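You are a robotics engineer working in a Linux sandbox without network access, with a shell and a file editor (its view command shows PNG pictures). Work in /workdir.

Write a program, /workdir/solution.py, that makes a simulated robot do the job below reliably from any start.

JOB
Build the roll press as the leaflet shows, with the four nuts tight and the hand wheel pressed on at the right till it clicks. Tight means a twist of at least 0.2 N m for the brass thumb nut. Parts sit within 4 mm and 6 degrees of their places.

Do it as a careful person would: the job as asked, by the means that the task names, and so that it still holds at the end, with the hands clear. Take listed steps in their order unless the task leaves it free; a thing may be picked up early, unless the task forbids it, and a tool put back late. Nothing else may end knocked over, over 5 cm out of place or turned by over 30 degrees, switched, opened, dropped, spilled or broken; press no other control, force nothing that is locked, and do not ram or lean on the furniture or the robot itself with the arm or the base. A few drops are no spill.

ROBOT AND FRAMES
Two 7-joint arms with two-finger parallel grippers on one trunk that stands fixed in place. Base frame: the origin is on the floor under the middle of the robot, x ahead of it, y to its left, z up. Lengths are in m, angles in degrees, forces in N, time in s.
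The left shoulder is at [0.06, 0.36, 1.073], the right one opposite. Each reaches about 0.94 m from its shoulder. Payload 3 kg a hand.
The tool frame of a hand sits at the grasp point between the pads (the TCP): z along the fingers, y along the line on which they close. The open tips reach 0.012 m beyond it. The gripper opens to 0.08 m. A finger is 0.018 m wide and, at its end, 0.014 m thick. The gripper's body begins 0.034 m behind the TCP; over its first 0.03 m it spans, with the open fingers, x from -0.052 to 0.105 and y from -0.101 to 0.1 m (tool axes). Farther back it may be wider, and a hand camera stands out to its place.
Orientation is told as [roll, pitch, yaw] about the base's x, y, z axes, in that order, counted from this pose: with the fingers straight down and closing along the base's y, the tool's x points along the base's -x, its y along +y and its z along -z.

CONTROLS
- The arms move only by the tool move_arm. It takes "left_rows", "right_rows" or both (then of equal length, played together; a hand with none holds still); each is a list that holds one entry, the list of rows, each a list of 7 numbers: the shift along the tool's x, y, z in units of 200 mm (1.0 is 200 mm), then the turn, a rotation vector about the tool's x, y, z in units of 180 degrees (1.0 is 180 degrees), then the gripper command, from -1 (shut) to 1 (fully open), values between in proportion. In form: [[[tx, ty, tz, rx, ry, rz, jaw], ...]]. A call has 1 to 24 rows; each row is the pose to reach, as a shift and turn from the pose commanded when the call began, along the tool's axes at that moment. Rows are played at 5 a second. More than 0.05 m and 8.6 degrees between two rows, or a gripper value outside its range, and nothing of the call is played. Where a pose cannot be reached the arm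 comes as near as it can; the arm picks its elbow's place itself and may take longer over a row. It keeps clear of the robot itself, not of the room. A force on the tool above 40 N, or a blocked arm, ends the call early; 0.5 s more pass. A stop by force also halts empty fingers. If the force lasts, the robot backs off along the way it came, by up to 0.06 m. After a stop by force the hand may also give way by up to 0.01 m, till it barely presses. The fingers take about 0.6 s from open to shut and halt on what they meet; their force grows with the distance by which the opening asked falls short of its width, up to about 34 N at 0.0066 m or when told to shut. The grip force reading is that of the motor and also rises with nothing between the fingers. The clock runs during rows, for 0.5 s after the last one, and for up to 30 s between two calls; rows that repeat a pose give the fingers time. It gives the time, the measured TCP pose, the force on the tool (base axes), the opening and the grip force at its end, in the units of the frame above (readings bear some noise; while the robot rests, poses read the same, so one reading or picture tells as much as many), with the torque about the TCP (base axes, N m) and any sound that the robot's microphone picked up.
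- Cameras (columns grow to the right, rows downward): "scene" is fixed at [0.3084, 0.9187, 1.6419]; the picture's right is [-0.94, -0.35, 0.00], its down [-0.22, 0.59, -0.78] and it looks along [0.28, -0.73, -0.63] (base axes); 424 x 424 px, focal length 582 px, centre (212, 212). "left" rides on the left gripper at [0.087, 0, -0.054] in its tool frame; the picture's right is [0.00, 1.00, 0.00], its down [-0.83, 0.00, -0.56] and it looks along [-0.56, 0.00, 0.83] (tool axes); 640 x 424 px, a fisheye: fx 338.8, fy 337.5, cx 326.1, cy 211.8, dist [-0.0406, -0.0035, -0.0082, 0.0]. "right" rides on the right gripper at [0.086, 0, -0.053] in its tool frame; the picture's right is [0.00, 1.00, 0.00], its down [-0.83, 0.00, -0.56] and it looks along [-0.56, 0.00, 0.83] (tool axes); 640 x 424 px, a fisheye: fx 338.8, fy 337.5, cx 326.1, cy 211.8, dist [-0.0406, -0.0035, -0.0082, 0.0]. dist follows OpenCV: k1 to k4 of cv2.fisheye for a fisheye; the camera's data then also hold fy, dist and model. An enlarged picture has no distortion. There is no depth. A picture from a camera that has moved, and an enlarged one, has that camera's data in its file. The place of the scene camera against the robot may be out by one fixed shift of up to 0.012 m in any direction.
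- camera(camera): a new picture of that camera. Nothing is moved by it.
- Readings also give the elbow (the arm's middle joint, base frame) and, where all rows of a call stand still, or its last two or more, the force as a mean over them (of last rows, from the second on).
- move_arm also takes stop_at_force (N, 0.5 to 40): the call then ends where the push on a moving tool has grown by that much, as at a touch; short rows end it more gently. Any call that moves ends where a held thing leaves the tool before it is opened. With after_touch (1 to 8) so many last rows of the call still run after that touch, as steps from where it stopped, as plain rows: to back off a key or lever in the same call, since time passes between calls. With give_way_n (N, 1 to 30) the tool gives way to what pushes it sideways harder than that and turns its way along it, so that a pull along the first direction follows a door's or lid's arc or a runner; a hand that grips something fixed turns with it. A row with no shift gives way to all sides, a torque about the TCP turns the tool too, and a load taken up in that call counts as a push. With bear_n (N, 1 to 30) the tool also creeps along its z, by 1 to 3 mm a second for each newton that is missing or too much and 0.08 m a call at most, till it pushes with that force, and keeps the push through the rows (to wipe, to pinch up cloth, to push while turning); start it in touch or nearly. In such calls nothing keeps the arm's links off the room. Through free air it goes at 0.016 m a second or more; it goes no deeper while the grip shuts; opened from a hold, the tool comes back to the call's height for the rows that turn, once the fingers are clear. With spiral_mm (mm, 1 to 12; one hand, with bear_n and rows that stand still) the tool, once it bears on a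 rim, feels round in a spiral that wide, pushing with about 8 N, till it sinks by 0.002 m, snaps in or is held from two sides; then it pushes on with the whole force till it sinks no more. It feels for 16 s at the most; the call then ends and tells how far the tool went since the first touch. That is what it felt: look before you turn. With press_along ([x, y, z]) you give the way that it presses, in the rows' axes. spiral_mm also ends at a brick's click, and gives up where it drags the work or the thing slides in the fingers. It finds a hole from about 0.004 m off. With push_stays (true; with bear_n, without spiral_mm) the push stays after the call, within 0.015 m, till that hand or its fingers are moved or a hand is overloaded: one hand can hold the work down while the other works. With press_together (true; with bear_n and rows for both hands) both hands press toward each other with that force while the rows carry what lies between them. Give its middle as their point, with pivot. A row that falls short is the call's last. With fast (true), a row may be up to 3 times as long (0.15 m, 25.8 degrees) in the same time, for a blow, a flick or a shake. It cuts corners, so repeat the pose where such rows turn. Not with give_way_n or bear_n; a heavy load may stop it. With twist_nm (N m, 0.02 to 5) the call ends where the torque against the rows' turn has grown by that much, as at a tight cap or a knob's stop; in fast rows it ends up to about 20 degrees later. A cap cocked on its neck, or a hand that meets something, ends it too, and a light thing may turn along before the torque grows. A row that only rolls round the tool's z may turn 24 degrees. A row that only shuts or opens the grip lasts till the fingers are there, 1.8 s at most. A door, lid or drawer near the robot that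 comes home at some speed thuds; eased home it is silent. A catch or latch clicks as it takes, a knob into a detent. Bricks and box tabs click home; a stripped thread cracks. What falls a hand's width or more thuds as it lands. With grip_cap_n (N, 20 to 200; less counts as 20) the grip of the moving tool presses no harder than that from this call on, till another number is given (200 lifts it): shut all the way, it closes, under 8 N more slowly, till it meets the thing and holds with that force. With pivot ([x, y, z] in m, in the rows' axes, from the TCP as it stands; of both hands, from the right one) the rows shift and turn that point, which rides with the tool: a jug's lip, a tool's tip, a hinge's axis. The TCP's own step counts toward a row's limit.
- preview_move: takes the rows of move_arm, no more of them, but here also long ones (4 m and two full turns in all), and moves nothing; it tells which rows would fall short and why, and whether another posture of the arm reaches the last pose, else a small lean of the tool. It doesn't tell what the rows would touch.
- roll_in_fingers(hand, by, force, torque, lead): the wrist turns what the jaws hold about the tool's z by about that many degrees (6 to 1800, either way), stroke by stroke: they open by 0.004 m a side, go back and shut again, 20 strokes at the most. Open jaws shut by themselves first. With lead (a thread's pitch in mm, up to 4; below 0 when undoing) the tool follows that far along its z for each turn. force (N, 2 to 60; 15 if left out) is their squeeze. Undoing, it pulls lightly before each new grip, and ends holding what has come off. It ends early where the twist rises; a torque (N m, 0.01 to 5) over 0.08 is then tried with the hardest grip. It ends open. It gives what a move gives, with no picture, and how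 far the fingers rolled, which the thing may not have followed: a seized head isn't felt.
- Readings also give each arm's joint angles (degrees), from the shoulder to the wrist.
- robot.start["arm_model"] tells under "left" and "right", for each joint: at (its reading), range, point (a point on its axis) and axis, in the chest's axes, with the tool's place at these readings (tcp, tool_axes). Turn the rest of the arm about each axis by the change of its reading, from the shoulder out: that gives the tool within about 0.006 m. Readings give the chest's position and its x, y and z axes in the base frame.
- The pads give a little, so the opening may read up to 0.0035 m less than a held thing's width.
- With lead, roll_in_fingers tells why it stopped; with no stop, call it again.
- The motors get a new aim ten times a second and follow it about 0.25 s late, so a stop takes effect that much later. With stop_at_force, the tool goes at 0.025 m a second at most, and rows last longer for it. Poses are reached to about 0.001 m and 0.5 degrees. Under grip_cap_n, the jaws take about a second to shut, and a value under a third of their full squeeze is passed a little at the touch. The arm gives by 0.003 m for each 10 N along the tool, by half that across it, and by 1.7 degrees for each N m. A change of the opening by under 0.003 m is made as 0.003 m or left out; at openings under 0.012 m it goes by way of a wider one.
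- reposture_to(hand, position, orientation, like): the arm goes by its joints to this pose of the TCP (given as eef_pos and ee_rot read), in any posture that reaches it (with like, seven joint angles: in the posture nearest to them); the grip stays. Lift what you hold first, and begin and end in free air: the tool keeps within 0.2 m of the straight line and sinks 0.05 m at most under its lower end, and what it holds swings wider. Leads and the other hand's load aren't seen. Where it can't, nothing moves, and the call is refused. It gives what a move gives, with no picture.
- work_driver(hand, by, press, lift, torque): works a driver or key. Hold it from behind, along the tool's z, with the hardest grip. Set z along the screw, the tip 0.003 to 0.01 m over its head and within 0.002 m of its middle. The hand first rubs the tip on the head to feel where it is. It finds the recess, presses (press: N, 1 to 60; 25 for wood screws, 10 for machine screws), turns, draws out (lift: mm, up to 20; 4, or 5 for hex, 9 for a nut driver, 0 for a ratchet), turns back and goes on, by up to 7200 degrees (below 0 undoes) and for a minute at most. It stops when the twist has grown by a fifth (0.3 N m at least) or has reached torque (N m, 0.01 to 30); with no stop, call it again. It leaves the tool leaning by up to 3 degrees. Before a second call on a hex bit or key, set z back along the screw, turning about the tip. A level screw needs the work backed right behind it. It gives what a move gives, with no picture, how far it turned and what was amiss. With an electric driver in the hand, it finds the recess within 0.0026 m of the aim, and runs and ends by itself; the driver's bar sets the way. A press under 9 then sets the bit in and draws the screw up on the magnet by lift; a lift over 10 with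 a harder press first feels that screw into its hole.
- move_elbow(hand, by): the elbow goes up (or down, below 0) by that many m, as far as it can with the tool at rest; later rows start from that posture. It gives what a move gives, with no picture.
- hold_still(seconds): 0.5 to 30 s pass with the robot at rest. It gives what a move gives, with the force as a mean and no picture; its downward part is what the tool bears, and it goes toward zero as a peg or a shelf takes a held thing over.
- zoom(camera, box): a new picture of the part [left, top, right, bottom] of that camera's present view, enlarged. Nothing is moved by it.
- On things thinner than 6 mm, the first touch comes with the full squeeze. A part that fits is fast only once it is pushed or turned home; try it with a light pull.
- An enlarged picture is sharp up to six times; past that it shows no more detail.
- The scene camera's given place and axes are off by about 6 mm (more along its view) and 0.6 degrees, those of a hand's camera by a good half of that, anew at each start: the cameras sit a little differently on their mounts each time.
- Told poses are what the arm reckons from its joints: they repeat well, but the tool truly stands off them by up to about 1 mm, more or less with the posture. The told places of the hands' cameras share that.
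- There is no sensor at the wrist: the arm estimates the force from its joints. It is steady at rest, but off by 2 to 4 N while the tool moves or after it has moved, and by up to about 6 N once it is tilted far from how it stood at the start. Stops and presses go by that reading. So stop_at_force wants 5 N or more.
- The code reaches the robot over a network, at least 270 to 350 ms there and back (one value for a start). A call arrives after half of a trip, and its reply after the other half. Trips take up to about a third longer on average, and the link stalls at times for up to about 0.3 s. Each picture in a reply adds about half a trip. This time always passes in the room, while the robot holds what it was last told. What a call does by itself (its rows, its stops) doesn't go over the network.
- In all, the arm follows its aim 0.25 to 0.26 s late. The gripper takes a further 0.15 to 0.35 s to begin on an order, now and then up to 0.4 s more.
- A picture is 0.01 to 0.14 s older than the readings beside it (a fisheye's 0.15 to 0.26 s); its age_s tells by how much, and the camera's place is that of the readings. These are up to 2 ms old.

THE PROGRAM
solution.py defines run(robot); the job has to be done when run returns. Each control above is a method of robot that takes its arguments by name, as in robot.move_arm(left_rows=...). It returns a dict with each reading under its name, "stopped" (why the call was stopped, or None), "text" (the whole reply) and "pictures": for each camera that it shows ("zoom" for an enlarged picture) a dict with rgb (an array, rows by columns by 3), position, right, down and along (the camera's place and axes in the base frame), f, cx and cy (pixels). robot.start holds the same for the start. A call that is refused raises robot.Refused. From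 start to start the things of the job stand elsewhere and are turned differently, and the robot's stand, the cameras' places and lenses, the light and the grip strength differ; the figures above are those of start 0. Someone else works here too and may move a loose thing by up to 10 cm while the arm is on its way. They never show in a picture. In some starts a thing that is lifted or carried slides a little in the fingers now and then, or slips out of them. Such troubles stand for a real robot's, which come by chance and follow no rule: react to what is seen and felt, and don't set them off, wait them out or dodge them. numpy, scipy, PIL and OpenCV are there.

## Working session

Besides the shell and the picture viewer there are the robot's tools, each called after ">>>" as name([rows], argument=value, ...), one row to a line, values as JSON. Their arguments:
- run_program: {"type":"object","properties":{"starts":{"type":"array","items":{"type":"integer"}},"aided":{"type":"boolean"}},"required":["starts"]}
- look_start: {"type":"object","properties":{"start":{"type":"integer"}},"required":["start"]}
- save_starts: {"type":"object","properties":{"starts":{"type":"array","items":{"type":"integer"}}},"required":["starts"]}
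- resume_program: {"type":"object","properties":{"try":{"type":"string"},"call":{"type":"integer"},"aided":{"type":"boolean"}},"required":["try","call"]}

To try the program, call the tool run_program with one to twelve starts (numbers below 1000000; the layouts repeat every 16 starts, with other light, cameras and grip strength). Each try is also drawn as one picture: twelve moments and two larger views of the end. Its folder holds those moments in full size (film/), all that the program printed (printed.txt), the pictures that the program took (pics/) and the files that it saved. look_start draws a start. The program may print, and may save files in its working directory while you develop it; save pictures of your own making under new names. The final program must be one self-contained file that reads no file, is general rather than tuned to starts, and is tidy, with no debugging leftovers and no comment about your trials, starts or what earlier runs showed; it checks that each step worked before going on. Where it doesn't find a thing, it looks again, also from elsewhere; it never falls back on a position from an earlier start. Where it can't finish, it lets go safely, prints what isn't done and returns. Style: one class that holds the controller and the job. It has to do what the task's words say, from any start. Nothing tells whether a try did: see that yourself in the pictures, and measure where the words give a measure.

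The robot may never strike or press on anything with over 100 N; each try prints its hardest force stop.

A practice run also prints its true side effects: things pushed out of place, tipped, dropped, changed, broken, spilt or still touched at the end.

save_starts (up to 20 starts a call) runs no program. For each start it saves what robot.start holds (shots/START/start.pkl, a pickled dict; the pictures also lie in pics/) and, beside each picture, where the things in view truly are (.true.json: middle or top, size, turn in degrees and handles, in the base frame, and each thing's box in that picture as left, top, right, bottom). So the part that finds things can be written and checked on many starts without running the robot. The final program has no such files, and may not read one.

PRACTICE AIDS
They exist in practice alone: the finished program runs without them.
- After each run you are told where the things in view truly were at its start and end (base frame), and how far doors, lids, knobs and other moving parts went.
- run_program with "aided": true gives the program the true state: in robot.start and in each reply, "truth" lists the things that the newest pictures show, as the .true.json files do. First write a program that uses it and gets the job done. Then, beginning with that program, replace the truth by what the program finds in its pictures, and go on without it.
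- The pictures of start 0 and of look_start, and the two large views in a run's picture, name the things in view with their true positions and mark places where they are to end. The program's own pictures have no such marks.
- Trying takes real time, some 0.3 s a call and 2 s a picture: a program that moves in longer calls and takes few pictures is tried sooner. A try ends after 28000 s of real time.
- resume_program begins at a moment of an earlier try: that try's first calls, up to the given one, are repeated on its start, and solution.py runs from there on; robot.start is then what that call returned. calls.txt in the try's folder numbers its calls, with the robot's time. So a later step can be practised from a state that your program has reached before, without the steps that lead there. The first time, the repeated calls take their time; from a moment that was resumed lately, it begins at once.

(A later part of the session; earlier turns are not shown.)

```bash
cd /workdir; head -c 29000 dev/main.py
```

```text
# ---------------------------------------------------------------- the job

ATTEMPTS = 6
PITCH_MM = 1.25
TWIST_NM = 0.3
NUT_OPENING = 40 * MM
NUT_DOWN = 120 * MM
FEEL_MM = [(0, 0), (0, 0), (0, 1.6), (0, -1.6), (1.4, 0.8), (-1.4, -0.8), (1.4, -0.8), (-1.4, 0.8),
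           (0, 3.1), (0, -3.1), (2.8, 0), (-2.8, 0)]
GOOD_FIT = 0.72
FAIR_COST = 75
DETOUR_COST = 30


class Setback(Exception):
    """Something went wrong that another attempt may put right."""


FAULTS = Setback, ArithmeticError, LookupError, ValueError, cv2.error


class PressBuilder:
    """Finds the kit, and builds the press from it step by step."""

    def __init__(self, robot):
        self.robot = robot
        self.read = dict(robot.start)
        self.aim = {hand: self.tool(hand) for hand in SIDES}
        self.jaw = {hand: 0.08 for hand in SIDES}
        self.lens = {hand: self.view_of(robot.start["pictures"][hand], np.eye(4)) for hand in SIDES}
        self.mount = {hand: inv(self.tool(hand)) @ self.lens[hand].told for hand in SIDES}
        self.fix = {hand: np.eye(4) for hand in SIDES}
        self.held = {hand: None for hand in SIDES}
        self.parked = set()
        self.table = 0.75
        self.base = {}
        self.ground = np.full(CELLS.shape[:2], HIDDEN, np.uint8)
        self.bench = np.abs(CELLS[..., 0] - 0.75) < 0.2
        self.cradle = None
        self.wall = np.zeros((0, 3))
        self.loose, self.built, self.shunned = [], [], []
        self.lost = None
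        self.doubted = set()

    # ------------------------------------------------------------ moving

    def tool(self, hand):
        axes = Rotation.from_euler("xyz", self.read[hand + "_ee_rot"], degrees=True).as_matrix()
        return pose(self.read[hand + "_eef_pos"], axes) @ DOWN

    def width(self, hand):
        return self.read[hand + "_grip_width"]

    def order(self, hand, control, /, **arguments):
        """Calls a control that moves a hand, and gives its reply."""
        try:
            reply = getattr(self.robot, control)(**arguments)
        except self.robot.Refused as refusal:
            raise Setback(f"{control} was refused: {refusal}") from refusal
        self.read.update(reply)
        self.aim[hand] = self.tool(hand)
        self.parked.discard(hand)
        if "passed its limit" in str(reply["stopped"]):
            self.doubted = set(self.base)
        return reply

    def play(self, hand, path, **options):
        """Plays tool poses as rows. Gives the reason if they ended early."""
        for first in range(0, len(path), 24):
            piece = path[first:first + 24]
            shifts = [inv(self.aim[hand]) @ tool for tool in piece]
            rows = [[*(shift[:3, 3] / 0.2).tolist(), *(turn_of(shift) / 180).tolist(), self.jaw[hand] / 0.04 - 1]
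                    for shift in shifts]
            reply = self.order(hand, "move_arm", **{hand + "_rows": [rows]}, **options)
            miss = inv(piece[-1]) @ self.tool(hand)
            trouble = reply["stopped"] or next((name for name in reply if "out of reach" in name), None)
            if trouble or np.linalg.norm(miss[:3, 3]) > 0.012:
                return trouble or "the arm fell short"
            if np.linalg.norm(miss[:3, 3]) < 3 * MM:
                self.aim[hand] = piece[-1] @ pose(0.3 * miss[:3, 3]) @ turn(0.3 * turn_of(miss))
        return None

    def move(self, hand, tool, step=0.04, settle=0, **options):
        """Goes straight to a tool pose. Gives the reason if it did not get there."""
        path = between(tool_numbers(hand, self.aim[hand]), tool_numbers(hand, tool), step)
        return self.play(hand, [pose_of(numbers) for numbers in path] + [tool] * settle, **options)

    def shift(self, hand, by, **options):
        return self.move(hand, within_reach(hand, pose(by) @ self.aim[hand], MM), **options)

    def set_jaws(self, hand, opening, rows=2):
        self.jaw[hand] = float(np.clip(opening, 0, 0.08))
        self.play(hand, [self.aim[hand]] * rows)

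    def travel(self, hand, goal, settle=3):
        """Goes to a tool pose, with the hand and its load passing over everything on the way."""
        start, end = tool_numbers(hand, self.aim[hand]), tool_numbers(hand, goal)
        track = np.vstack([start, between(start, end, 0.04)])
        opening, points, load = max(self.jaw[hand], self.width(hand)), self.obstacles(hand), self.held[hand]
        for numbers in track:
            bodies = limbs(hand, pose_of(numbers), opening)
            if load:
                bodies.append((KINDS[load.name].shape.solids, pose_of(numbers) @ load.pose))
            rise = max(height_over(bodies, points, 13 * MM), self.table + 15 * MM - lowest(bodies))
            numbers[2] = min(numbers[2] + rise, self.table + 0.4)
        heights = ndimage.maximum_filter1d(track[:, 2], 3)
        track[:, 2] = np.minimum(np.maximum.accumulate(heights), np.maximum.accumulate(heights[::-1])[::-1])
        track = [start, *(tool_numbers(hand, within_reach(hand, pose_of(numbers), 3 * MM)) for numbers in track), end]
        path = [pose_of(numbers) for a, b in zip(track, track[1:]) for numbers in between(a, b, 0.046)]
        trouble = self.play(hand, path + [goal] * settle)
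        if trouble:
            self.shunned.append((hand, goal))
            raise Setback(trouble)

    def untwist(self, hand):
        """Brings the arm back to its plain posture, elbow up, high over the table."""
        at = self.aim[hand][:3, 3]
        bearing = heading(at - SHOULDERS[hand])
        self.order(hand, "reposture_to", hand=hand, position=at.tolist(), orientation=[0.0, 0.0, float(bearing)],
                   like=[-float(bearing), 25.0, 0.0, 95.0, 0.0, 60.0, 0.0])

    def twisted(self, hand):
        angles = self.read[hand + "_joint angles"]
        return abs(angles[2]) > 35 or abs(angles[0]) > 75

    def park(self, hand):
        if hand not in self.parked:
            side = SIDES[hand]
            self.travel(hand, tool_pose([0.6, 0.7 * side, self.table + 0.28], 20 * side), settle=0)
            if self.twisted(hand):
                self.untwist(hand)
            self.parked.add(hand)

    def take_turn(self, hand):
        """Clears the other arm out of the way."""
        self.park("left" if hand == "right" else "right")

    # ------------------------------------------------------------ seeing

    @staticmethod
    def view_of(picture, fix):
        u, _, v = np.linalg.svd(np.stack([picture["right"], picture["down"], picture["along"]], 1))
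        told = pose(picture["position"], u @ v)
        lab = cv2.cvtColor(picture["rgb"].astype(np.float32) / 255, cv2.COLOR_RGB2Lab)
        return Record(rgb=picture["rgb"], lab=lab, edges=edge_maps(lab), told=told, eye=told @ fix,
                      focal=np.array([picture["f"], picture.get("fy", picture["f"])]), dist=picture.get("dist"),
                      centre=np.array([picture["cx"], picture["cy"]]) - 0.5)

    def picture(self, hand, of=None):
        """A picture from a hand's camera, enlarged if it is to be of some points."""
        if of is None:
            picture = self.robot.camera(camera=hand)["pictures"][hand]
        else:
            pixels = to_pixels(self.lens[hand], carry(inv(self.tool(hand) @ self.mount[hand] @ self.fix[hand]), of))
            box_ = [*np.clip(pixels.min(0) - 16, 0, [560, 344]), *np.clip(pixels.max(0) + 16, 80, [640, 424])]
            picture = self.robot.zoom(camera=hand, box=[int(side) for side in box_])["pictures"]["zoom"]
        view = self.view_of(picture, self.fix[hand])
        view.hand, view.tool, view.opening = hand, view.told @ inv(self.mount[hand]), self.width(hand)
        return view

    def press(self, hand):
        """The base and the parts on it, as shapes with their poses."""
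        if hand not in self.base:
            return []
        return [(BASE, self.base[hand])] + [(KINDS[name].shape, self.base[hand] @ goal) for name, goal in self.built]

    def covers(self, view):
        return [(gripper_cover(view.opening), view.tool), *self.press(view.hand)]

    def obstacles(self, hand, but=None):
        """Points on everything that stands on the table."""
        if hand not in self.base:
            return np.zeros((0, 3))
        things = [(name, self.base[hand] @ goal) for name, goal in self.built]
        things += [(part.name, part.pose) for part in self.loose if part is not but]
        things += [("cradle", self.cradle)] * (self.cradle is not None)
        return np.vstack([carry(self.base[hand], BASE_POINTS), self.wall,
                          *(carry(frame, KINDS[name].points) for name, frame in things)])

    def labels_of(self, view, covers):
        """What a picture shows of the table, with the cradle marked."""
        labels = label_table(view, self.table, covers, self.bench)
        cradle = find_cradle(view, labels, self.table, self.covers(view), self.bench)
        if cradle is not None:
            self.cradle = cradle
        if self.cradle is not None:
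            plate = swell(hides(KINDS["cradle"].shape, self.cradle, view.eye[:3, 3], self.table), 3)
            labels[plate & (labels == GOLD)] = YELLOW
        return labels

    def note_parts(self, view, around=None):
        """Brings the list of loose parts up to date from a picture, everywhere or only around a point."""
        labels = self.labels_of(view, self.covers(view))
        self.ground = np.where(labels == HIDDEN, self.ground, labels)
        bounds = self.bench & (labels != HIDDEN)
        if around is not None:
            bounds &= np.linalg.norm(CELLS - around[:2], axis=-1) < 0.13
        slots = [] if self.cradle is None else [lying("short roll", 0, self.cradle @ pose(slot), 1) for slot in SLOTS]
        slots = [slot for slot in slots if not any(overlap(slot, part) for part in self.loose if "roll" in part.name)]
        cells = {part: hides(KINDS[part.name].shape, part.pose, view.eye[:3, 3], self.table)
                 for part in self.loose + slots}
        hints = [part for part in cells if bounds[cells[part]].sum() > 0.5 * cells[part].sum()]
        found = find_parts(view, labels, self.table, self.covers(view), bounds, hints)
        for old in list(self.loose):
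            old.fresh = False
            rivals = [part for part in found if overlap(part, old)]
            closer = around is not None or np.linalg.norm((view.eye - old.pose)[:3, 3]) < 1.15 * old.range
            bare = np.isin(labels[cells[old]], (PLAIN, YELLOW)).sum() > 0.85 * cells[old].sum()
            if rivals and not closer and old.proof > max(part.proof for part in rivals) - 0.15:
                found = [part for part in found if part not in rivals]
            elif rivals or (bare and closer):
                self.loose.remove(old)
        for part in found:
            part.fresh, part.cells = True, None
        self.loose += found

    def look_over(self, hand, spot, yaw=None, height=0.21):
        """Looks at the table around a spot, from well above it."""
        yaw = heading(spot - SHOULDERS[hand]) if yaw is None else yaw
        at = np.array([*spot[:2], self.table + height]) - 0.04 * turn(yaw * Z)[:3, 0]
        self.take_turn(hand)
        self.jaw[hand] = 0.08
        self.travel(hand, within_reach(hand, tool_pose(at, yaw), 0.02))
        self.note_parts(self.picture(hand))

    def survey_views(self):
        for hand, side in SIDES.items():
            self.take_turn(hand)
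            for y in (0.47, 0.12):
                self.travel(hand, within_reach(hand, tool_pose([0.74, side * y + 0.03, self.table + 0.33], -90 * side,
                                                               (20 * side, 0)), 0.02))
                yield self.picture(hand)

    def survey(self):
        """Finds the base, sets both cameras right on it, and maps the table."""
        views = list(self.survey_views())
        labels = [label_table(view, self.table + BASE_HEIGHT, self.covers(view), self.bench) for view in views]
        blobs = patches(np.isin(labels, BLUE).any(0) & np.isin(labels, (BLUE, HIDDEN)).all(0) & self.bench, 6000)
        if not blobs:
            raise Setback("the base is not to be seen")
        middle, _, _ = cv2.minAreaRect(CELLS[max(blobs, key=np.sum)].astype(np.float32))
        guess = pose([*middle, self.table + BASE_HEIGHT])
        for hand in reversed(SIDES):
            guess = self.base[hand] = self.calibrate(hand, guess)
        self.table = np.mean([base[2, 3] for base in self.base.values()]) - BASE_HEIGHT
        for view in views:
            view.eye = view.told @ self.fix[view.hand]
        self.map_table(views)
        for roll in self.parts("short roll"):
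            if not self.parts("long roll"):
                spot = roll.pose[:3, 3]
                self.look_over(self.nearer_hand(spot), spot, wrap(heading(roll.pose[:3, 0]), 180))

    def map_table(self, views):
        labelled = [label_table(view, self.table, self.covers(view), self.bench) for view in views]
        self.bench, self.wall = map_bench(labelled, self.table, self.base["left"][:3, 3])
        for view in views:
            self.labels_of(view, self.covers(view))
        for view in views:
            self.note_parts(view)

    def calibrate(self, hand, guess):
        """Fits the base to views from several sides and, the first time, how the camera sits on the hand."""
        terms, play = [], 0.01 if self.built else 1
        self.take_turn(hand)
        for tool in viewpoints(hand, guess):
            self.travel(hand, tool)
            view = self.picture(hand, carry(guess, BASE_POINTS))
            covers = [(gripper_cover(view.opening), inv(self.mount[hand])), *in_camera(view, self.press(hand)[1:])]
            terms.append((view, BASE, lambda n, eye=view.eye: inv(eye @ nudge(n[:6])) @ slide(guess, n[6:]), covers))
        spread = [*play * np.array([4, 4, 6, 0.5, 0.5, 0.5]), 30, 30, 30 * play, 10]
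        numbers, hits = fit_edges(terms, spread, [20, 16, 12, 10, 8, 6, 4, 3, 2, 1.5, 1, 1])
        if np.median([found.mean() for found in hits]) < 0.45:
            raise Setback("the base does not look as it should")
        self.fix[hand] = self.fix[hand] @ nudge(numbers[:6])
        return slide(guess, numbers[6:])

    def parts(self, name):
        return [part for part in self.loose if part.name == name]

    def confirm(self, part, view):
        """Fits a part's edges where it should be in a picture. Tells whether they bear it out."""
        term = (view, KINDS[part.name].shape, lambda numbers: inv(view.eye) @ slide(part.pose, numbers),
                in_camera(view, self.covers(view)))
        numbers, (hits,) = fit_edges([term], [3, 3, 0.01, 4], [3, 2, 1.5, 1, 1])
        part.fresh = len(hits) > 30 and hits.mean() > 0.6
        if part.fresh:
            part.pose = slide(part.pose, numbers)
        return part.fresh

    def look_about(self, name, spot, but=None):
        """Looks from several sides for a part that lies anyhow near a spot. Tells whether it shows."""
        hand, sights = self.nearer_hand(spot), []
        others = [(KINDS[part.name].shape, part.pose) for part in self.loose if part is not but]
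        self.take_turn(hand)
        self.jaw[hand] = 0.08
        for tool in viewpoints(hand, pose([*spot[:2], self.table + BASE_HEIGHT])):
            self.travel(hand, tool)
            view = self.picture(hand)
            covers = self.covers(view) + others
            labels = self.labels_of(view, [(BASE_TRIM if thing is BASE else thing, frame) for thing, frame in covers])
            labels[~self.bench | hides(Record(hulls=[self.wall]), np.eye(4), view.eye[:3, 3], self.table)] = HIDDEN
            sights.append((view, labels, in_camera(view, covers)))
        part = find_astray(name, sights, spot, self.base[hand])
        self.loose += [part] * bool(part)
        return bool(part)

    def search(self, name):
        """Looks over the whole table from low down, and then at the press and the cradle, until such a part shows."""
        middle = self.base["left"][:3, 3]
        for x, y, yaw in itertools.product((0.66, 0.88), (0.17, -0.17, 0.4, -0.4, 0.6, -0.6), (None, 80)):
            spot = np.array([x, middle[1] + y, 0])
            hand = self.nearer_hand(spot)
            if self.bench[tuple(cell_of(spot))]:
                self.look_over(hand, spot, yaw and -SIDES[hand] * yaw)
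            if self.parts(name):
                return
        if not any(frame is not None and self.look_about(name, frame[:3, 3]) for frame in (pose(middle), self.cradle)):
            raise Setback(f"no {name} is to be seen")

    @staticmethod
    def nearer_hand(spot):
        return "left" if spot[1] > 0 else "right"

    # ------------------------------------------------------------ planning

    def shun(self, hand, tools):
        """A cost for tool poses like those that have gone wrong before."""
        cost = np.zeros(tools.shape[:-2])
        for tried, tool in self.shunned:
            if tried == hand:
                cost += 60 * ((np.linalg.norm(tools[..., :3, 3] - tool[:3, 3], axis=-1) < 0.16)
                              & ((tools[..., :3, :3] * tool[:3, :3]).sum((-1, -2)) > 2.8))
        return cost

    def table_station(self, hand, name, frame, but, hold=None):
        """The ways of holding a part that lies, or is to lie, on the table."""
        kind, points = one_grip(name, hold), self.obstacles(hand, but)
        points = points[np.linalg.norm(points[:, :2] - frame[:2, 3], axis=1) < 0.45]
        own, posts = carry(frame, kind.points), carry(self.base[hand], POST_POINTS)

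        def extra(hold, tools):
            bodies, hovers = limbs(hand, tools, hold.opening), tools.copy()
            hovers[:, :3, 3] += APPROACH * way_off(tools, Z)
            able = (lowest(bodies) > self.table + 2 * MM) & (spare_reach(hand, hovers) > 2 * MM) & slides_off(tools, Z)
            able[able] = least_gaps([(solids, frames[able]) for solids, frames in bodies], posts) > 3 * MM
            away = np.linalg.norm((hovers - self.aim[hand])[:, :3], axis=(1, 2))
            return np.where(able, self.shun(hand, tools) + 8 * np.minimum(away, 0.4) + away, np.inf)

        def check(hold, tool):
            if clearances([(PALM, tool)], own, Z, np.zeros(1))[0] < 3 * MM:
                return np.inf, None
            way = way_off(tool, Z)
            room = clearances(limbs(hand, tool, hold.opening), points, way, np.linspace(0, APPROACH, 6)).min()
            return crowding(room) if room > GRAZE else np.inf, way

        return Station(hand, kind, frame, extra, check)

    def cornered_station(self, hand, part):
        """The best way to take a part that no plain grip reaches well: off its middle, or with the open hand
        askew, so that the fingers turn the part into line as they close."""
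        kind, points = KINDS[part.name], self.obstacles(hand)
        points = points[np.linalg.norm(points[:, :2] - part.pose[:2, 3], axis=1) < 0.35]
        tools = part.pose @ kind.tools
        leaning = 1e5 * (1 + tools[..., 2, 2]) + [[hold.cost] for hold in kind.grips]
        number, way = np.unravel_index(leaning.argmin(), leaning.shape)
        plain, top, round_ = kind.grips[number], tools[number, way], kind.rests[part.rest][1] == 1

        def attempt(numbers, flip):
            along, lift, roll, pitch, yaw, play = numbers
            in_line = top @ turn(flip * Z) @ nudge([along, 0, -lift, 0, pitch, 0])
            hold = grip(inv(part.pose) @ in_line, plain.width / MM, 0, play)
            tool = slide(in_line, [0, 0, 0, yaw]) @ turn(roll * X)
            bodies = limbs(hand, tool, hold.opening)
            spare = min(spare_reach(hand, tool), spare_reach(hand, pose(APPROACH * Z) @ tool))
            lack = max(3 * MM - spare, 0) + max(self.table + 2 * MM - lowest(bodies), 0)
            cost = (awkwardness(hand, tool) + self.shun(hand, tool) + 50 * lack / MM
                    + np.abs(numbers) @ [1, 3, 1.2, 0, 0.6 * (not round_), 0.2])
            if lack > 20 * MM:
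                return Record(cost=cost + 1000, room=-1)
            room = clearances(bodies, points, Z, np.linspace(0, APPROACH, 4)).min()
            return Record(cost=cost + 2 * crowding(room), room=room if lack < MM else -1, tool=tool, hold=hold,
                          detail=Z)

        end = np.clip(carry(inv(top) @ part.pose, kind.points)[:, 0].max() / MM - 5, 0, 33) * (not round_) + 2
        swing = 90 if round_ else 35
        bounds = [(-end, end), (0, 8), (-24, 24), (-45, 45), (-swing, swing), (4, 20)]
        pick = Record(cost=np.inf, room=-1)
        for count, flip in enumerate([0, 180] * 2):
            if count < 2 or pick.room < 3 * MM:
                found = optimize.differential_evolution(lambda numbers: attempt(numbers, flip).cost, bounds, popsize=9,
                                                        maxiter=45, seed=count, polish=False)
                pick = min(pick, attempt(found.x, flip), key=lambda entry: entry.cost)
        if pick.room < GRAZE:
            return None
        return Record(hand=hand, kind=one_grip(part.name, pick.hold), least=np.array([pick.cost]),
                      best=lambda _: pick)

    def way_in(self, hand, name, goal):
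        """The direction in which a part goes on, how far it goes once it has met the press, and the least
        part of that over which the hand has to lead it."""
        if name == "wheel":
            return self.base[hand][:3, 1], 16.5 * MM, 16.5 * MM
        length = POST_TIP - carry(goal, KINDS[name].points)[:, 2].min()
        return -Z, length, length if "roll" in name else min(length, 20 * MM)

    def lead(self, hand, name, goal, hold, tool, points):
        """How far short of a part's place the hand has to let go, and the cost of doing it so."""
        way, length, least = self.way_in(hand, name, goal)
        start = pose(-(length + STAND_OFF) * way) @ tool
        lengths = STAND_OFF + np.linspace(0, length, int(length / (3 * MM)) + 2)
        room = clearances(limbs(hand, start, hold.opening), points, way, lengths)
        spare = np.minimum.accumulate(spare_reach(hand, start + np.multiply.outer(lengths, pose(way) - np.eye(4))))
        room = np.minimum.accumulate(np.where(spare > MM, room, -1))
        last = max(np.searchsorted(lengths, STAND_OFF + least - 1e-6), np.sum(room > 3 * MM) - 1)
        short = lengths[-1] - lengths[last]
        bodies = limbs(hand, pose(-short * way) @ tool, hold.opening)
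        tightest = min(room[last], *clearances(bodies, points, way_off(tool, -way), np.linspace(0, SLIDE_OFF, 3)))
        if tightest < GRAZE or lowest(bodies) < self.table + 10 * MM:
            return np.inf, short
        return crowding(tightest + MM) + 0.2 * short / MM + 2 * max(10 - spare[last] / MM, 0), short

    def press_station(self, hand, name, goal, hold=None):
        """The ways of holding a part to put it on the press."""
        way, length, least = self.way_in(hand, name, goal)
        points, frame = self.obstacles(hand), self.base[hand] @ goal
        early = pose(-(length - least) * way)

        def extra(_, tools):
            able = np.isfinite(strain(hand, pose(-(least + STAND_OFF) * way) @ tools)) & slides_off(tools, way)
            return np.where(able, self.shun(hand, tools), np.inf)

        return Station(hand, one_grip(name, hold), early @ frame, extra,
                       lambda hold, tool: self.lead(hand, name, goal, hold, inv(early) @ tool, points))

    def free_spots(self, part):
        """Bare spots on the table that both arms reach well, and a map of the room around each cell."""
        bare = (self.ground == PLAIN) & ~swell(~self.bench, 15)
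        points = self.obstacles("left", part)
        cells = cell_of(points[points[:, 2] < self.table + 0.05])
        bare[tuple(np.clip(cells, 0, np.array(bare.shape) - 1).T)] = False
        room, spots = ndimage.distance_transform_edt(bare) * CELL, []
        worth = np.minimum(room, 0.06) - 0.12 * np.linalg.norm(CELLS - [0.63, 0.3 * self.base["left"][1, 3]], axis=-1)
        for _ in range(6):
            spots.append(CELLS[np.unravel_index(worth.argmax(), worth.shape)])
            worth[np.linalg.norm(CELLS - spots[-1], axis=-1) < 0.06] = -1
        return [np.array([*spot, self.table]) for spot in spots], room

    def free_poses(self, part):
        """Poses at which a part could be set down, each with how far it is tipped from upright."""
        kind, (spots, room) = KINDS[part.name], self.free_spots(part)
        for spot, (rest, period) in itertools.product(spots, kind.rests):
            tipped = tipping(kind, rest)
            for yaw in range(0, period, 30) if part.rest or not tipped else ():
                frame = pose(spot) @ turn(yaw * Z) @ rest
                if room[tuple(cell_of(carry(frame, kind.points)).T)].min() > 12 * MM:
                    yield frame, tipped

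    def plan(self, name, goals):
        """The next move toward filling one of the goals: onto the press, or else to a better place on the table."""
        parts = [part for part in self.parts(name) if part.astray] or self.parts(name)
        targets = [(goal, self.press_station(hand, name, goal)) for goal in goals for hand in SIDES]
        sources = {part: [self.table_station(hand, name, part.pose, part) for hand in SIDES] for part in parts}
        options = [(grip_bounds(source, target).min(), part, source, goal, target) for part in parts
                   for source in sources[part] for goal, target in targets if source.hand == target.hand]
        best = None
        for _, part, source, goal, target in sorted(options, key=lambda option: option[0]):
            move = cheapest_move(source, target, best.cost if best else np.inf)
            if move:
                best, move.part, move.goal = move, part, goal
        for part in [best.part] if best else parts:
            if not best or best.cost > FAIR_COST:
                best = self.plan_detour(part, sources[part], targets, best.cost if best else np.inf) or best
            if not best or best.cost > 2 * FAIR_COST:
                hands = [hand for hand in SIDES if np.linalg.norm(part.pose[:3, 3] - SHOULDERS[hand]) < 0.99]
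                cornered = filter(None, (self.cornered_station(hand, part) for hand in hands))
                best = self.plan_detour(part, list(cornered), targets, best.cost if best else np.inf) or best
            if best:
                break
        return best

    def plan_detour(self, part, sources, targets, ceiling):
        """The best move that sets a part down again where, or as, it is easier to take on."""
        kind, options, best = KINDS[part.name], [], None
        for frame, tipped in self.free_poses(part):
            stations = {hand: self.table_station(hand, part.name, frame, part) for hand in SIDES}
            onward = [(stations[target.hand], target) for _, target in targets]
            better = tipped < tipping(kind, part.pose) - 1 or np.linalg.norm((frame - part.pose)[:2, 3]) > 0.15
            stranded = 400 + 2 * tipped if better else np.inf
            bound = DETOUR_COST + min(stranded, *(grip_bounds(*pair).min() for pair in onward))
            for source in sources:
                station = stations[source.hand] if source.kind is kind else self.table_station(
                    source.hand, part.name, frame, part, source.kind.grips[0])
                options.append((bound + grip_bounds(source, station).min(), source, station, onward, stranded))
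        for bound, source, station, onward, stranded in sorted(options, key=lambda option: option[0])[:25]:
            move = cheapest_move(source, station, ceiling) if bound < ceiling else None
            if move:
                later = [cheapest_move(*pair, ceiling - move.cost) for pair in onward]
                move.cost += DETOUR_COST + min([stranded] + [second.cost for second in later if second])
                if move.cost < ceiling:
                    best, ceiling, move.part, move.goal = move, move.cost, part, None
        return best

    # ------------------------------------------------------------ handling

    def approach(self, name, goals):
        """Brings a hand over a part that it has just seen there, and gives the move planned for it."""
        for _ in range(10):
            if not self.parts(name):
                self.search(name)
            move = self.plan(name, goals)
            if not move:
                self.loose = [part for part in self.loose if part.name != name]
                raise Setback(f"no way to take the {name}")
            hand, planned = move.hand, move.part.pose
            self.take_turn(hand)
            self.jaw[hand] = move.grip.opening
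            self.travel(hand, pose(APPROACH * move.pick.detail) @ move.pick.tool)
            view = self.picture(hand)
            if not move.part.astray:
                self.note_parts(view, planned[:3, 3])
            if move.part in self.loose and not self.confirm(move.part, view) and not move.part.astray:
             
```

```bash
cd /workdir; tail -c +28700 dev/main.py
```

```text
nd, pose(APPROACH * move.pick.detail) @ move.pick.tool)
            view = self.picture(hand)
            if not move.part.astray:
                self.note_parts(view, planned[:3, 3])
            if move.part in self.loose and not self.confirm(move.part, view) and not move.part.astray:
                self.loose.remove(move.part)
                self.shunned.append((hand, move.pick.tool))
            seen = [move.part] if move.part.astray else [part for part in self.parts(name) if part.fresh]
            for part in seen:
                if alike(KINDS[name], planned, part.pose, 4 * MM, 5):
                    now = nearest(part.pose @ KINDS[name].same, planned)
                    move.part, move.pick.tool = part, within_reach(hand, now @ inv(planned) @ move.pick.tool, MM)
                    return move
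            if not seen:
                self.look_again(hand, name, planned)
        raise Setback(f"the {name} is never where it was seen")

    def look_again(self, hand, name, expected):
        """Looks from above for a part that did not show from close by. If it seems to be there after all, a good
        fit settles the matter, and a poor one calls for a look from several sides."""
        self.look_over(hand, expected[:3, 3])
        for part in self.parts(name):
            if part.fresh and alike(KINDS[name], expected, part.pose, 4 * MM, 5):
                if part.share > GOOD_FIT:
                    part.astray = True
                elif self.look_about(name, expected[:3, 3], part):
                    self.loose.remove(part)

    def pick_up(self, move):
        hand, part, tool, way = move.hand, move.part, move.pick.tool, move.pick.detail
        trouble = self.move(hand, pose(0.6 * APPROACH * way) @ tool) or self.move(hand, tool, stop_at_force=8)
        if np.linalg.norm((self.tool(hand) - tool)[:3, 3]) < 4 * MM:
            self.set_jaws(hand, 0)
            trouble = abs(self.width(hand) - move.grip.width + MM) > 3 * MM and "the grip is not on the part"
        self.loose.remove(part)
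        if trouble:
            self.lost = Record(name=part.name, spot=part.pose[:3, 3])
            self.set_jaws(hand, move.grip.opening)
            self.shift(hand, APPROACH * way)
            self.shunned.append((hand, tool))
            raise Setback(trouble)
        self.held[hand] = Record(name=part.name, grip=move.grip, pose=inv(move.grip.tool))
        trouble = self.shift(hand, 0.025 * Z, step=0.013)
        if trouble:
            raise Setback(trouble)

    def has_slipped(self, hand):
        return abs(self.width(hand) - self.held[hand].grip.width) > 5 * MM

    def check_grip(self, hand):
        if self.has_slipped(hand):
            raise Setback(f"the {self.held[hand].name} has slipped out")

    def check_hold(self, hand):
        """Finds how the part sits in the fingers. Gives that grip, or None if the picture does not tell."""
        load, view = self.held[hand], self.picture(hand)
        self.check_grip(hand)
        camera, covers = inv(view.eye) @ view.tool, in_camera(view, self.covers(view))

        def fit(along, out, swung, give):
            rough = nudge([along, 0, out, 0, swung, 0]) @ load.pose
            term = view, KINDS[load.name].shape, lambda numbers: camera @ nudge(numbers) @ rough, covers
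            numbers, (hits,) = fit_edges([term], [4, 0.5, 4, 0.5, give, 0.5], [4, 3, 2, 1.5, 1, 1])
            return hits.mean(), nudge(numbers) @ rough

        share, found = fit(0, 0, 0, 0.2)
        starts = [(along, 0, 0, 0.2) for along in (-5, 5)] + [(along, 3, 0, 8) for along in (-8, 8, -16, 16)]
        starts += [(0, out, 0, 8) for out in (0, 6, 12)] + [(0, 3, swung, 8) for swung in (-12, 12, -26, 26)]
        if share < 0.85:
            other = max((fit(*start) for start in starts), key=lambda entry: entry[0])
            share, found = other if other[0] > share + 0.06 else (share, found)
        if share < 0.45:
            return None
        load.pose = found
        return Record(**{**vars(load.grip), "tool": inv(found)})

    def let_go(self, hand, way, length):
        """Opens the fingers and draws them away."""
        load, self.held[hand] = self.held[hand], None
        self.set_jaws(hand, load.grip.opening, rows=3)
        trouble = (self.shift(hand, SLIDE_OFF * way_off(self.aim[hand], way))
                   or self.shift(hand, (length - SLIDE_OFF) * way, settle=3))
        if trouble:
            raise Setback(trouble)

    def set_down(self, hand, place):
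        """Lowers the held part until it meets the table, and lets go of it."""
        load = self.held[hand]
        self.travel(hand, within_reach(hand, pose(0.03 * Z) @ place.tool, 2 * MM))
        self.check_hold(hand)
        tool = nearest(place.frame @ KINDS[load.name].same @ inv(load.pose), self.aim[hand])
        self.move(hand, within_reach(hand, pose(-MM * Z) @ tool, MM), settle=2, stop_at_force=10)
        self.loose.append(lying(load.name, *resting(KINDS[load.name], place.frame)))
        self.let_go(hand, Z, APPROACH)
        self.note_parts(self.picture(hand), place.frame[:3, 3])

    def feel_in(self, hand, goal):
        """Leads the held part onto the press, trying a little to each side where it butts. Gives how far it went."""
        name = self.held[hand].name
        way, length, least = self.way_in(hand, name, goal)
        left = length
        for x, y in FEEL_MM[:4 if name == "wheel" else None]:
            hold = self.check_hold(hand)
            place = hold and self.press_station(hand, name, goal, hold).close_to(self.aim[hand])
            if not place or not np.isfinite(place.cost):
                raise Setback(f"the {name} has slid too far in the fingers")
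            seated, short = pose((length - least) * way) @ place.tool, place.detail
            if name == "wheel":
                trouble = self.move(hand, pose(-(length + 3 * MM) * way) @ seated, step=0.02, settle=2)
                if not trouble and self.press_home(hand, way):
                    return length
            else:
                seated = pose([x * MM, y * MM, 0]) @ seated
                end = pose((1.5 * MM * (short == 0) - short) * way) @ seated
                trouble = (self.move(hand, pose(-(left + 6 * MM) * way) @ seated, step=0.02)
                           or self.move(hand, end, stop_at_force=9))
                self.check_grip(hand)
                left = (seated - self.tool(hand))[:3, 3] @ way
                if not trouble or left < short + 3 * MM:
                    return length - short
                if left < length - 12 * MM and "roll" not in name:
                    self.move(hand, end, stop_at_force=22)
                    return length - (seated - self.tool(hand))[:3, 3] @ way
            back = left + 8 * MM - (seated - self.tool(hand))[:3, 3] @ way
            self.shift(hand, -back * way, settle=3)
        self.doubted = set(self.base)
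        raise Setback(f"the {name} does not go on")

    def put_on(self, move):
        hand, goal, name = move.hand, move.goal, move.part.name
        way, _, least = self.way_in(hand, name, goal)
        self.travel(hand, pose(-(least + STAND_OFF) * way) @ move.place.tool)
        depth = self.feel_in(hand, goal)
        self.lost = Record(name=name, spot=(self.base[hand] @ goal)[:3, 3])
        self.let_go(hand, -way, max(depth, 0.02) + 0.03)
        if self.shortfall(hand, name, goal) > 3.5 * MM:
            raise Setback(f"the {name} is not at its place")
        self.lost = None

    def press_home(self, hand, way):
        """Feels the wheel onto the stub and pushes it home. Tells whether it clicked."""
        rows = [[0.0] * 6 + [-1.0]] * 5
        reply = self.order(hand, "move_arm", **{hand + "_rows": [rows]}, bear_n=26, spiral_mm=4,
                           press_along=(self.aim[hand][:3, :3].T @ way).tolist())
        return "snap" in str(reply.get("heard"))

    def seen_at(self, view, name, goal):
        """How well a picture bears a part out on its way onto the press, and how far short of its place it is."""
        way, length, _ = self.way_in(view.hand, name, goal)
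        covers, best = in_camera(view, self.covers(view)), (0.0, 0.0)
        for short in np.arange(-MM, length + 5 * MM, 5 * MM):
            frame = pose(-short * way) @ self.base[view.hand] @ goal
            term = view, KINDS[name].shape, lambda numbers: inv(view.eye) @ slide(frame, numbers), covers
            numbers, (hits,) = fit_edges([term], [1.5, 1.5 + 1.5 * abs(way[1]), 1.5 + 1.5 * abs(way[2]), 1],
                                         [3, 2, 1.5, 1, 1])
            best = max(best, (hits.sum() / max(len(hits), 40), short - numbers[:3] @ way * MM))
            if best[0] > 0.85:
                break
        return best

    def shortfall(self, hand, name, goal):
        """How far short of its place on the press a part sits; inf if it is not to be seen from any side."""
        points = carry(self.base[hand] @ goal, KINDS[name].points)
        best = self.seen_at(self.picture(hand, points), name, goal)
        for tool in viewpoints(hand, self.base[hand])[1:4]:
            if best[0] < 0.8:
                self.travel(hand, tool)
                view = self.picture(hand, np.vstack([points, carry(self.base[hand], POST_POINTS)]))
                best = max(best, self.seen_at(view, name, goal))
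        return best[1] if best[0] > 0.6 else np.inf

    def spin_nut(self, hand, goal, degrees, rounds):
        """Turns a nut on its post, round by round, until it resists with the full twist. Tells whether it does."""
        at = (self.base[hand] @ goal)[:3, 3]
        bearing = heading(at - SHOULDERS[hand])
        at[2] = self.base[hand][2, 3] + POST_TIP
        tools = [tool_pose(at, bearing - 45 * SIDES[hand], -lean * turn(bearing * Z)[:2, 1]) for lean in range(12)]
        tool = next((tool for tool in tools if spare_reach(hand, tool) > 6 * MM), tools[-1])
        self.take_turn(hand)
        self.jaw[hand] = NUT_OPENING
        self.travel(hand, within_reach(hand, pose(0.035 * Z) @ tool, 3 * MM), settle=0)
        tight = False
        for _ in range(rounds):
            if tight or self.move(hand, tool, settle=1, stop_at_force=10):
                break
            reply = self.order(hand, "roll_in_fingers", hand=hand, by=degrees, force=35,
                               **({"lead": PITCH_MM, "torque": TWIST_NM} if degrees > 0 else {"lead": -PITCH_MM}))
            tight = "torque asked for" in str(reply["stopped"])
            self.set_jaws(hand, NUT_OPENING)
        self.shift(hand, 0.05 * Z, settle=3)
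        return tight

    def tighten(self, goal):
        """Screws down the nut that was put on at a goal."""
        hand = self.nearer_hand((self.base["left"] @ goal)[:3, 3])
        tight, down = self.spin_nut(hand, goal, 900, 5), pose([*goal[:2, 3], NUT_DOWN])
        self.built = [(name, frame) for name, frame in self.built if not alike(KINDS["nut"], frame, goal, 0.01, 5)]
        try:
            seated = tight and self.shortfall(hand, "nut", down) < 2.5 * MM
        finally:
            self.built.append(("nut", goal))
        if tight and not seated:
            self.spin_nut(hand, goal, -400, 1)
        if not seated:
            raise Setback("the nut does not come tight on its spring")
        self.built[-1] = "nut", down

    def free_hands(self):
        for hand, load in self.held.items():
            if load and self.has_slipped(hand):
                self.held[hand], self.lost = None, Record(name=load.name, spot=self.tool(hand)[:3, 3])
                self.set_jaws(hand, 0.08, rows=4)
            elif load:
                self.put_aside(hand)

    def recover(self):
        """Frees both hands after a setback, and finds again what it may have moved."""
        self.free_hands()
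        while self.doubted:
            hand = self.doubted.pop()
            self.base[hand] = self.calibrate(hand, self.base[hand])
        if self.lost:
            self.retrieve(self.lost.name, self.lost.spot)
            self.lost = None

    def retrieve(self, name, spot):
        """Looks for a part that has got away near a spot: first flat on the table, then lying anyhow."""
        known = self.parts(name)
        self.look_over(self.nearer_hand(spot), spot)
        new = [part for part in self.parts(name) if not any(overlap(part, old) for old in known)]
        if not any(part.share > GOOD_FIT for part in new):
            self.loose = [part for part in self.loose if part not in new]
            if not self.look_about(name, spot) and not self.look_about(name, self.base["left"][:3, 3]):
                self.loose += new

    def put_aside(self, hand):
        """Sets the held part down on the table: the right way up if the arm can, else as it is held."""
        load = self.held[hand]
        hold = Record(**{**vars(load.grip), "tool": inv(load.pose)})
        places = [(self.table_station(hand, load.name, frame, None, hold).best(0), tipped)
                  for frame, tipped in self.free_poses(Record(name=load.name, rest=1))]
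        place, _ = min(places, key=lambda entry: entry[0].cost + entry[1], default=(Record(cost=np.inf), 0))
        if np.isfinite(place.cost):
            self.set_down(hand, place)
        else:
            spot = self.free_spots(None)[0][0]
            self.travel(hand, within_reach(hand, pose(spot + 0.1 * Z, self.aim[hand][:3, :3]), 0.02))
            self.shift(hand, -0.1 * Z, stop_at_force=8)
            self.lost = Record(name=load.name, spot=spot)
            self.let_go(hand, Z, APPROACH)

    def persist(self, action, *arguments):
        """Carries an action out, with several attempts."""
        for left in reversed(range(ATTEMPTS)):
            try:
                self.recover()
                return action(*arguments)
            except FAULTS as setback:
                self.tell(f"setback: {setback}")
                if not left:
                    raise

    def tell(self, text):
        print(text)

    def fit_one(self, name, goals):
        """Puts a part on at one of the goals, and gives that goal."""
        for part, goal in itertools.product(self.parts(name), goals):
            if alike(KINDS[name], self.base["left"] @ goal, part.pose, 3.5 * MM, 12):
                self.loose.remove(part)
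                return goal
        for _ in range(5):
            move = self.approach(name, goals)
            self.pick_up(move)
            if move.goal is not None:
                self.put_on(move)
                return move.goal
            self.set_down(move.hand, move.place)
        raise Setback(f"no way to bring the {name} to the press")

    def do_step(self, step):
        name, goals = step[0][0], [goal for _, goal in step]
        while goals:
            done = self.persist(self.fit_one, name, goals)
            goals = [goal for goal in goals if goal is not done]
            self.built.append((name, done))
            if name == "nut":
                self.persist(self.tighten, done)
        for goal in [goal for name, goal in step if name == "nut"]:
            self.persist(self.tighten, goal)

    def retire(self):
        """Sets down whatever is still held, and takes the hands clear."""
        for hand in [*SIDES] * 3:
            with contextlib.suppress(*FAULTS):
                self.free_hands()
                self.park(hand)

    def build(self):
        left = steps()
        try:
            self.persist(self.survey)
            while left:
                self.do_step(left[0])
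                left.pop(0)
        except FAULTS as setback:
            print(f"Not done: {', '.join(step[0][0] for step in left)} ({setback}).")
        self.retire()
```

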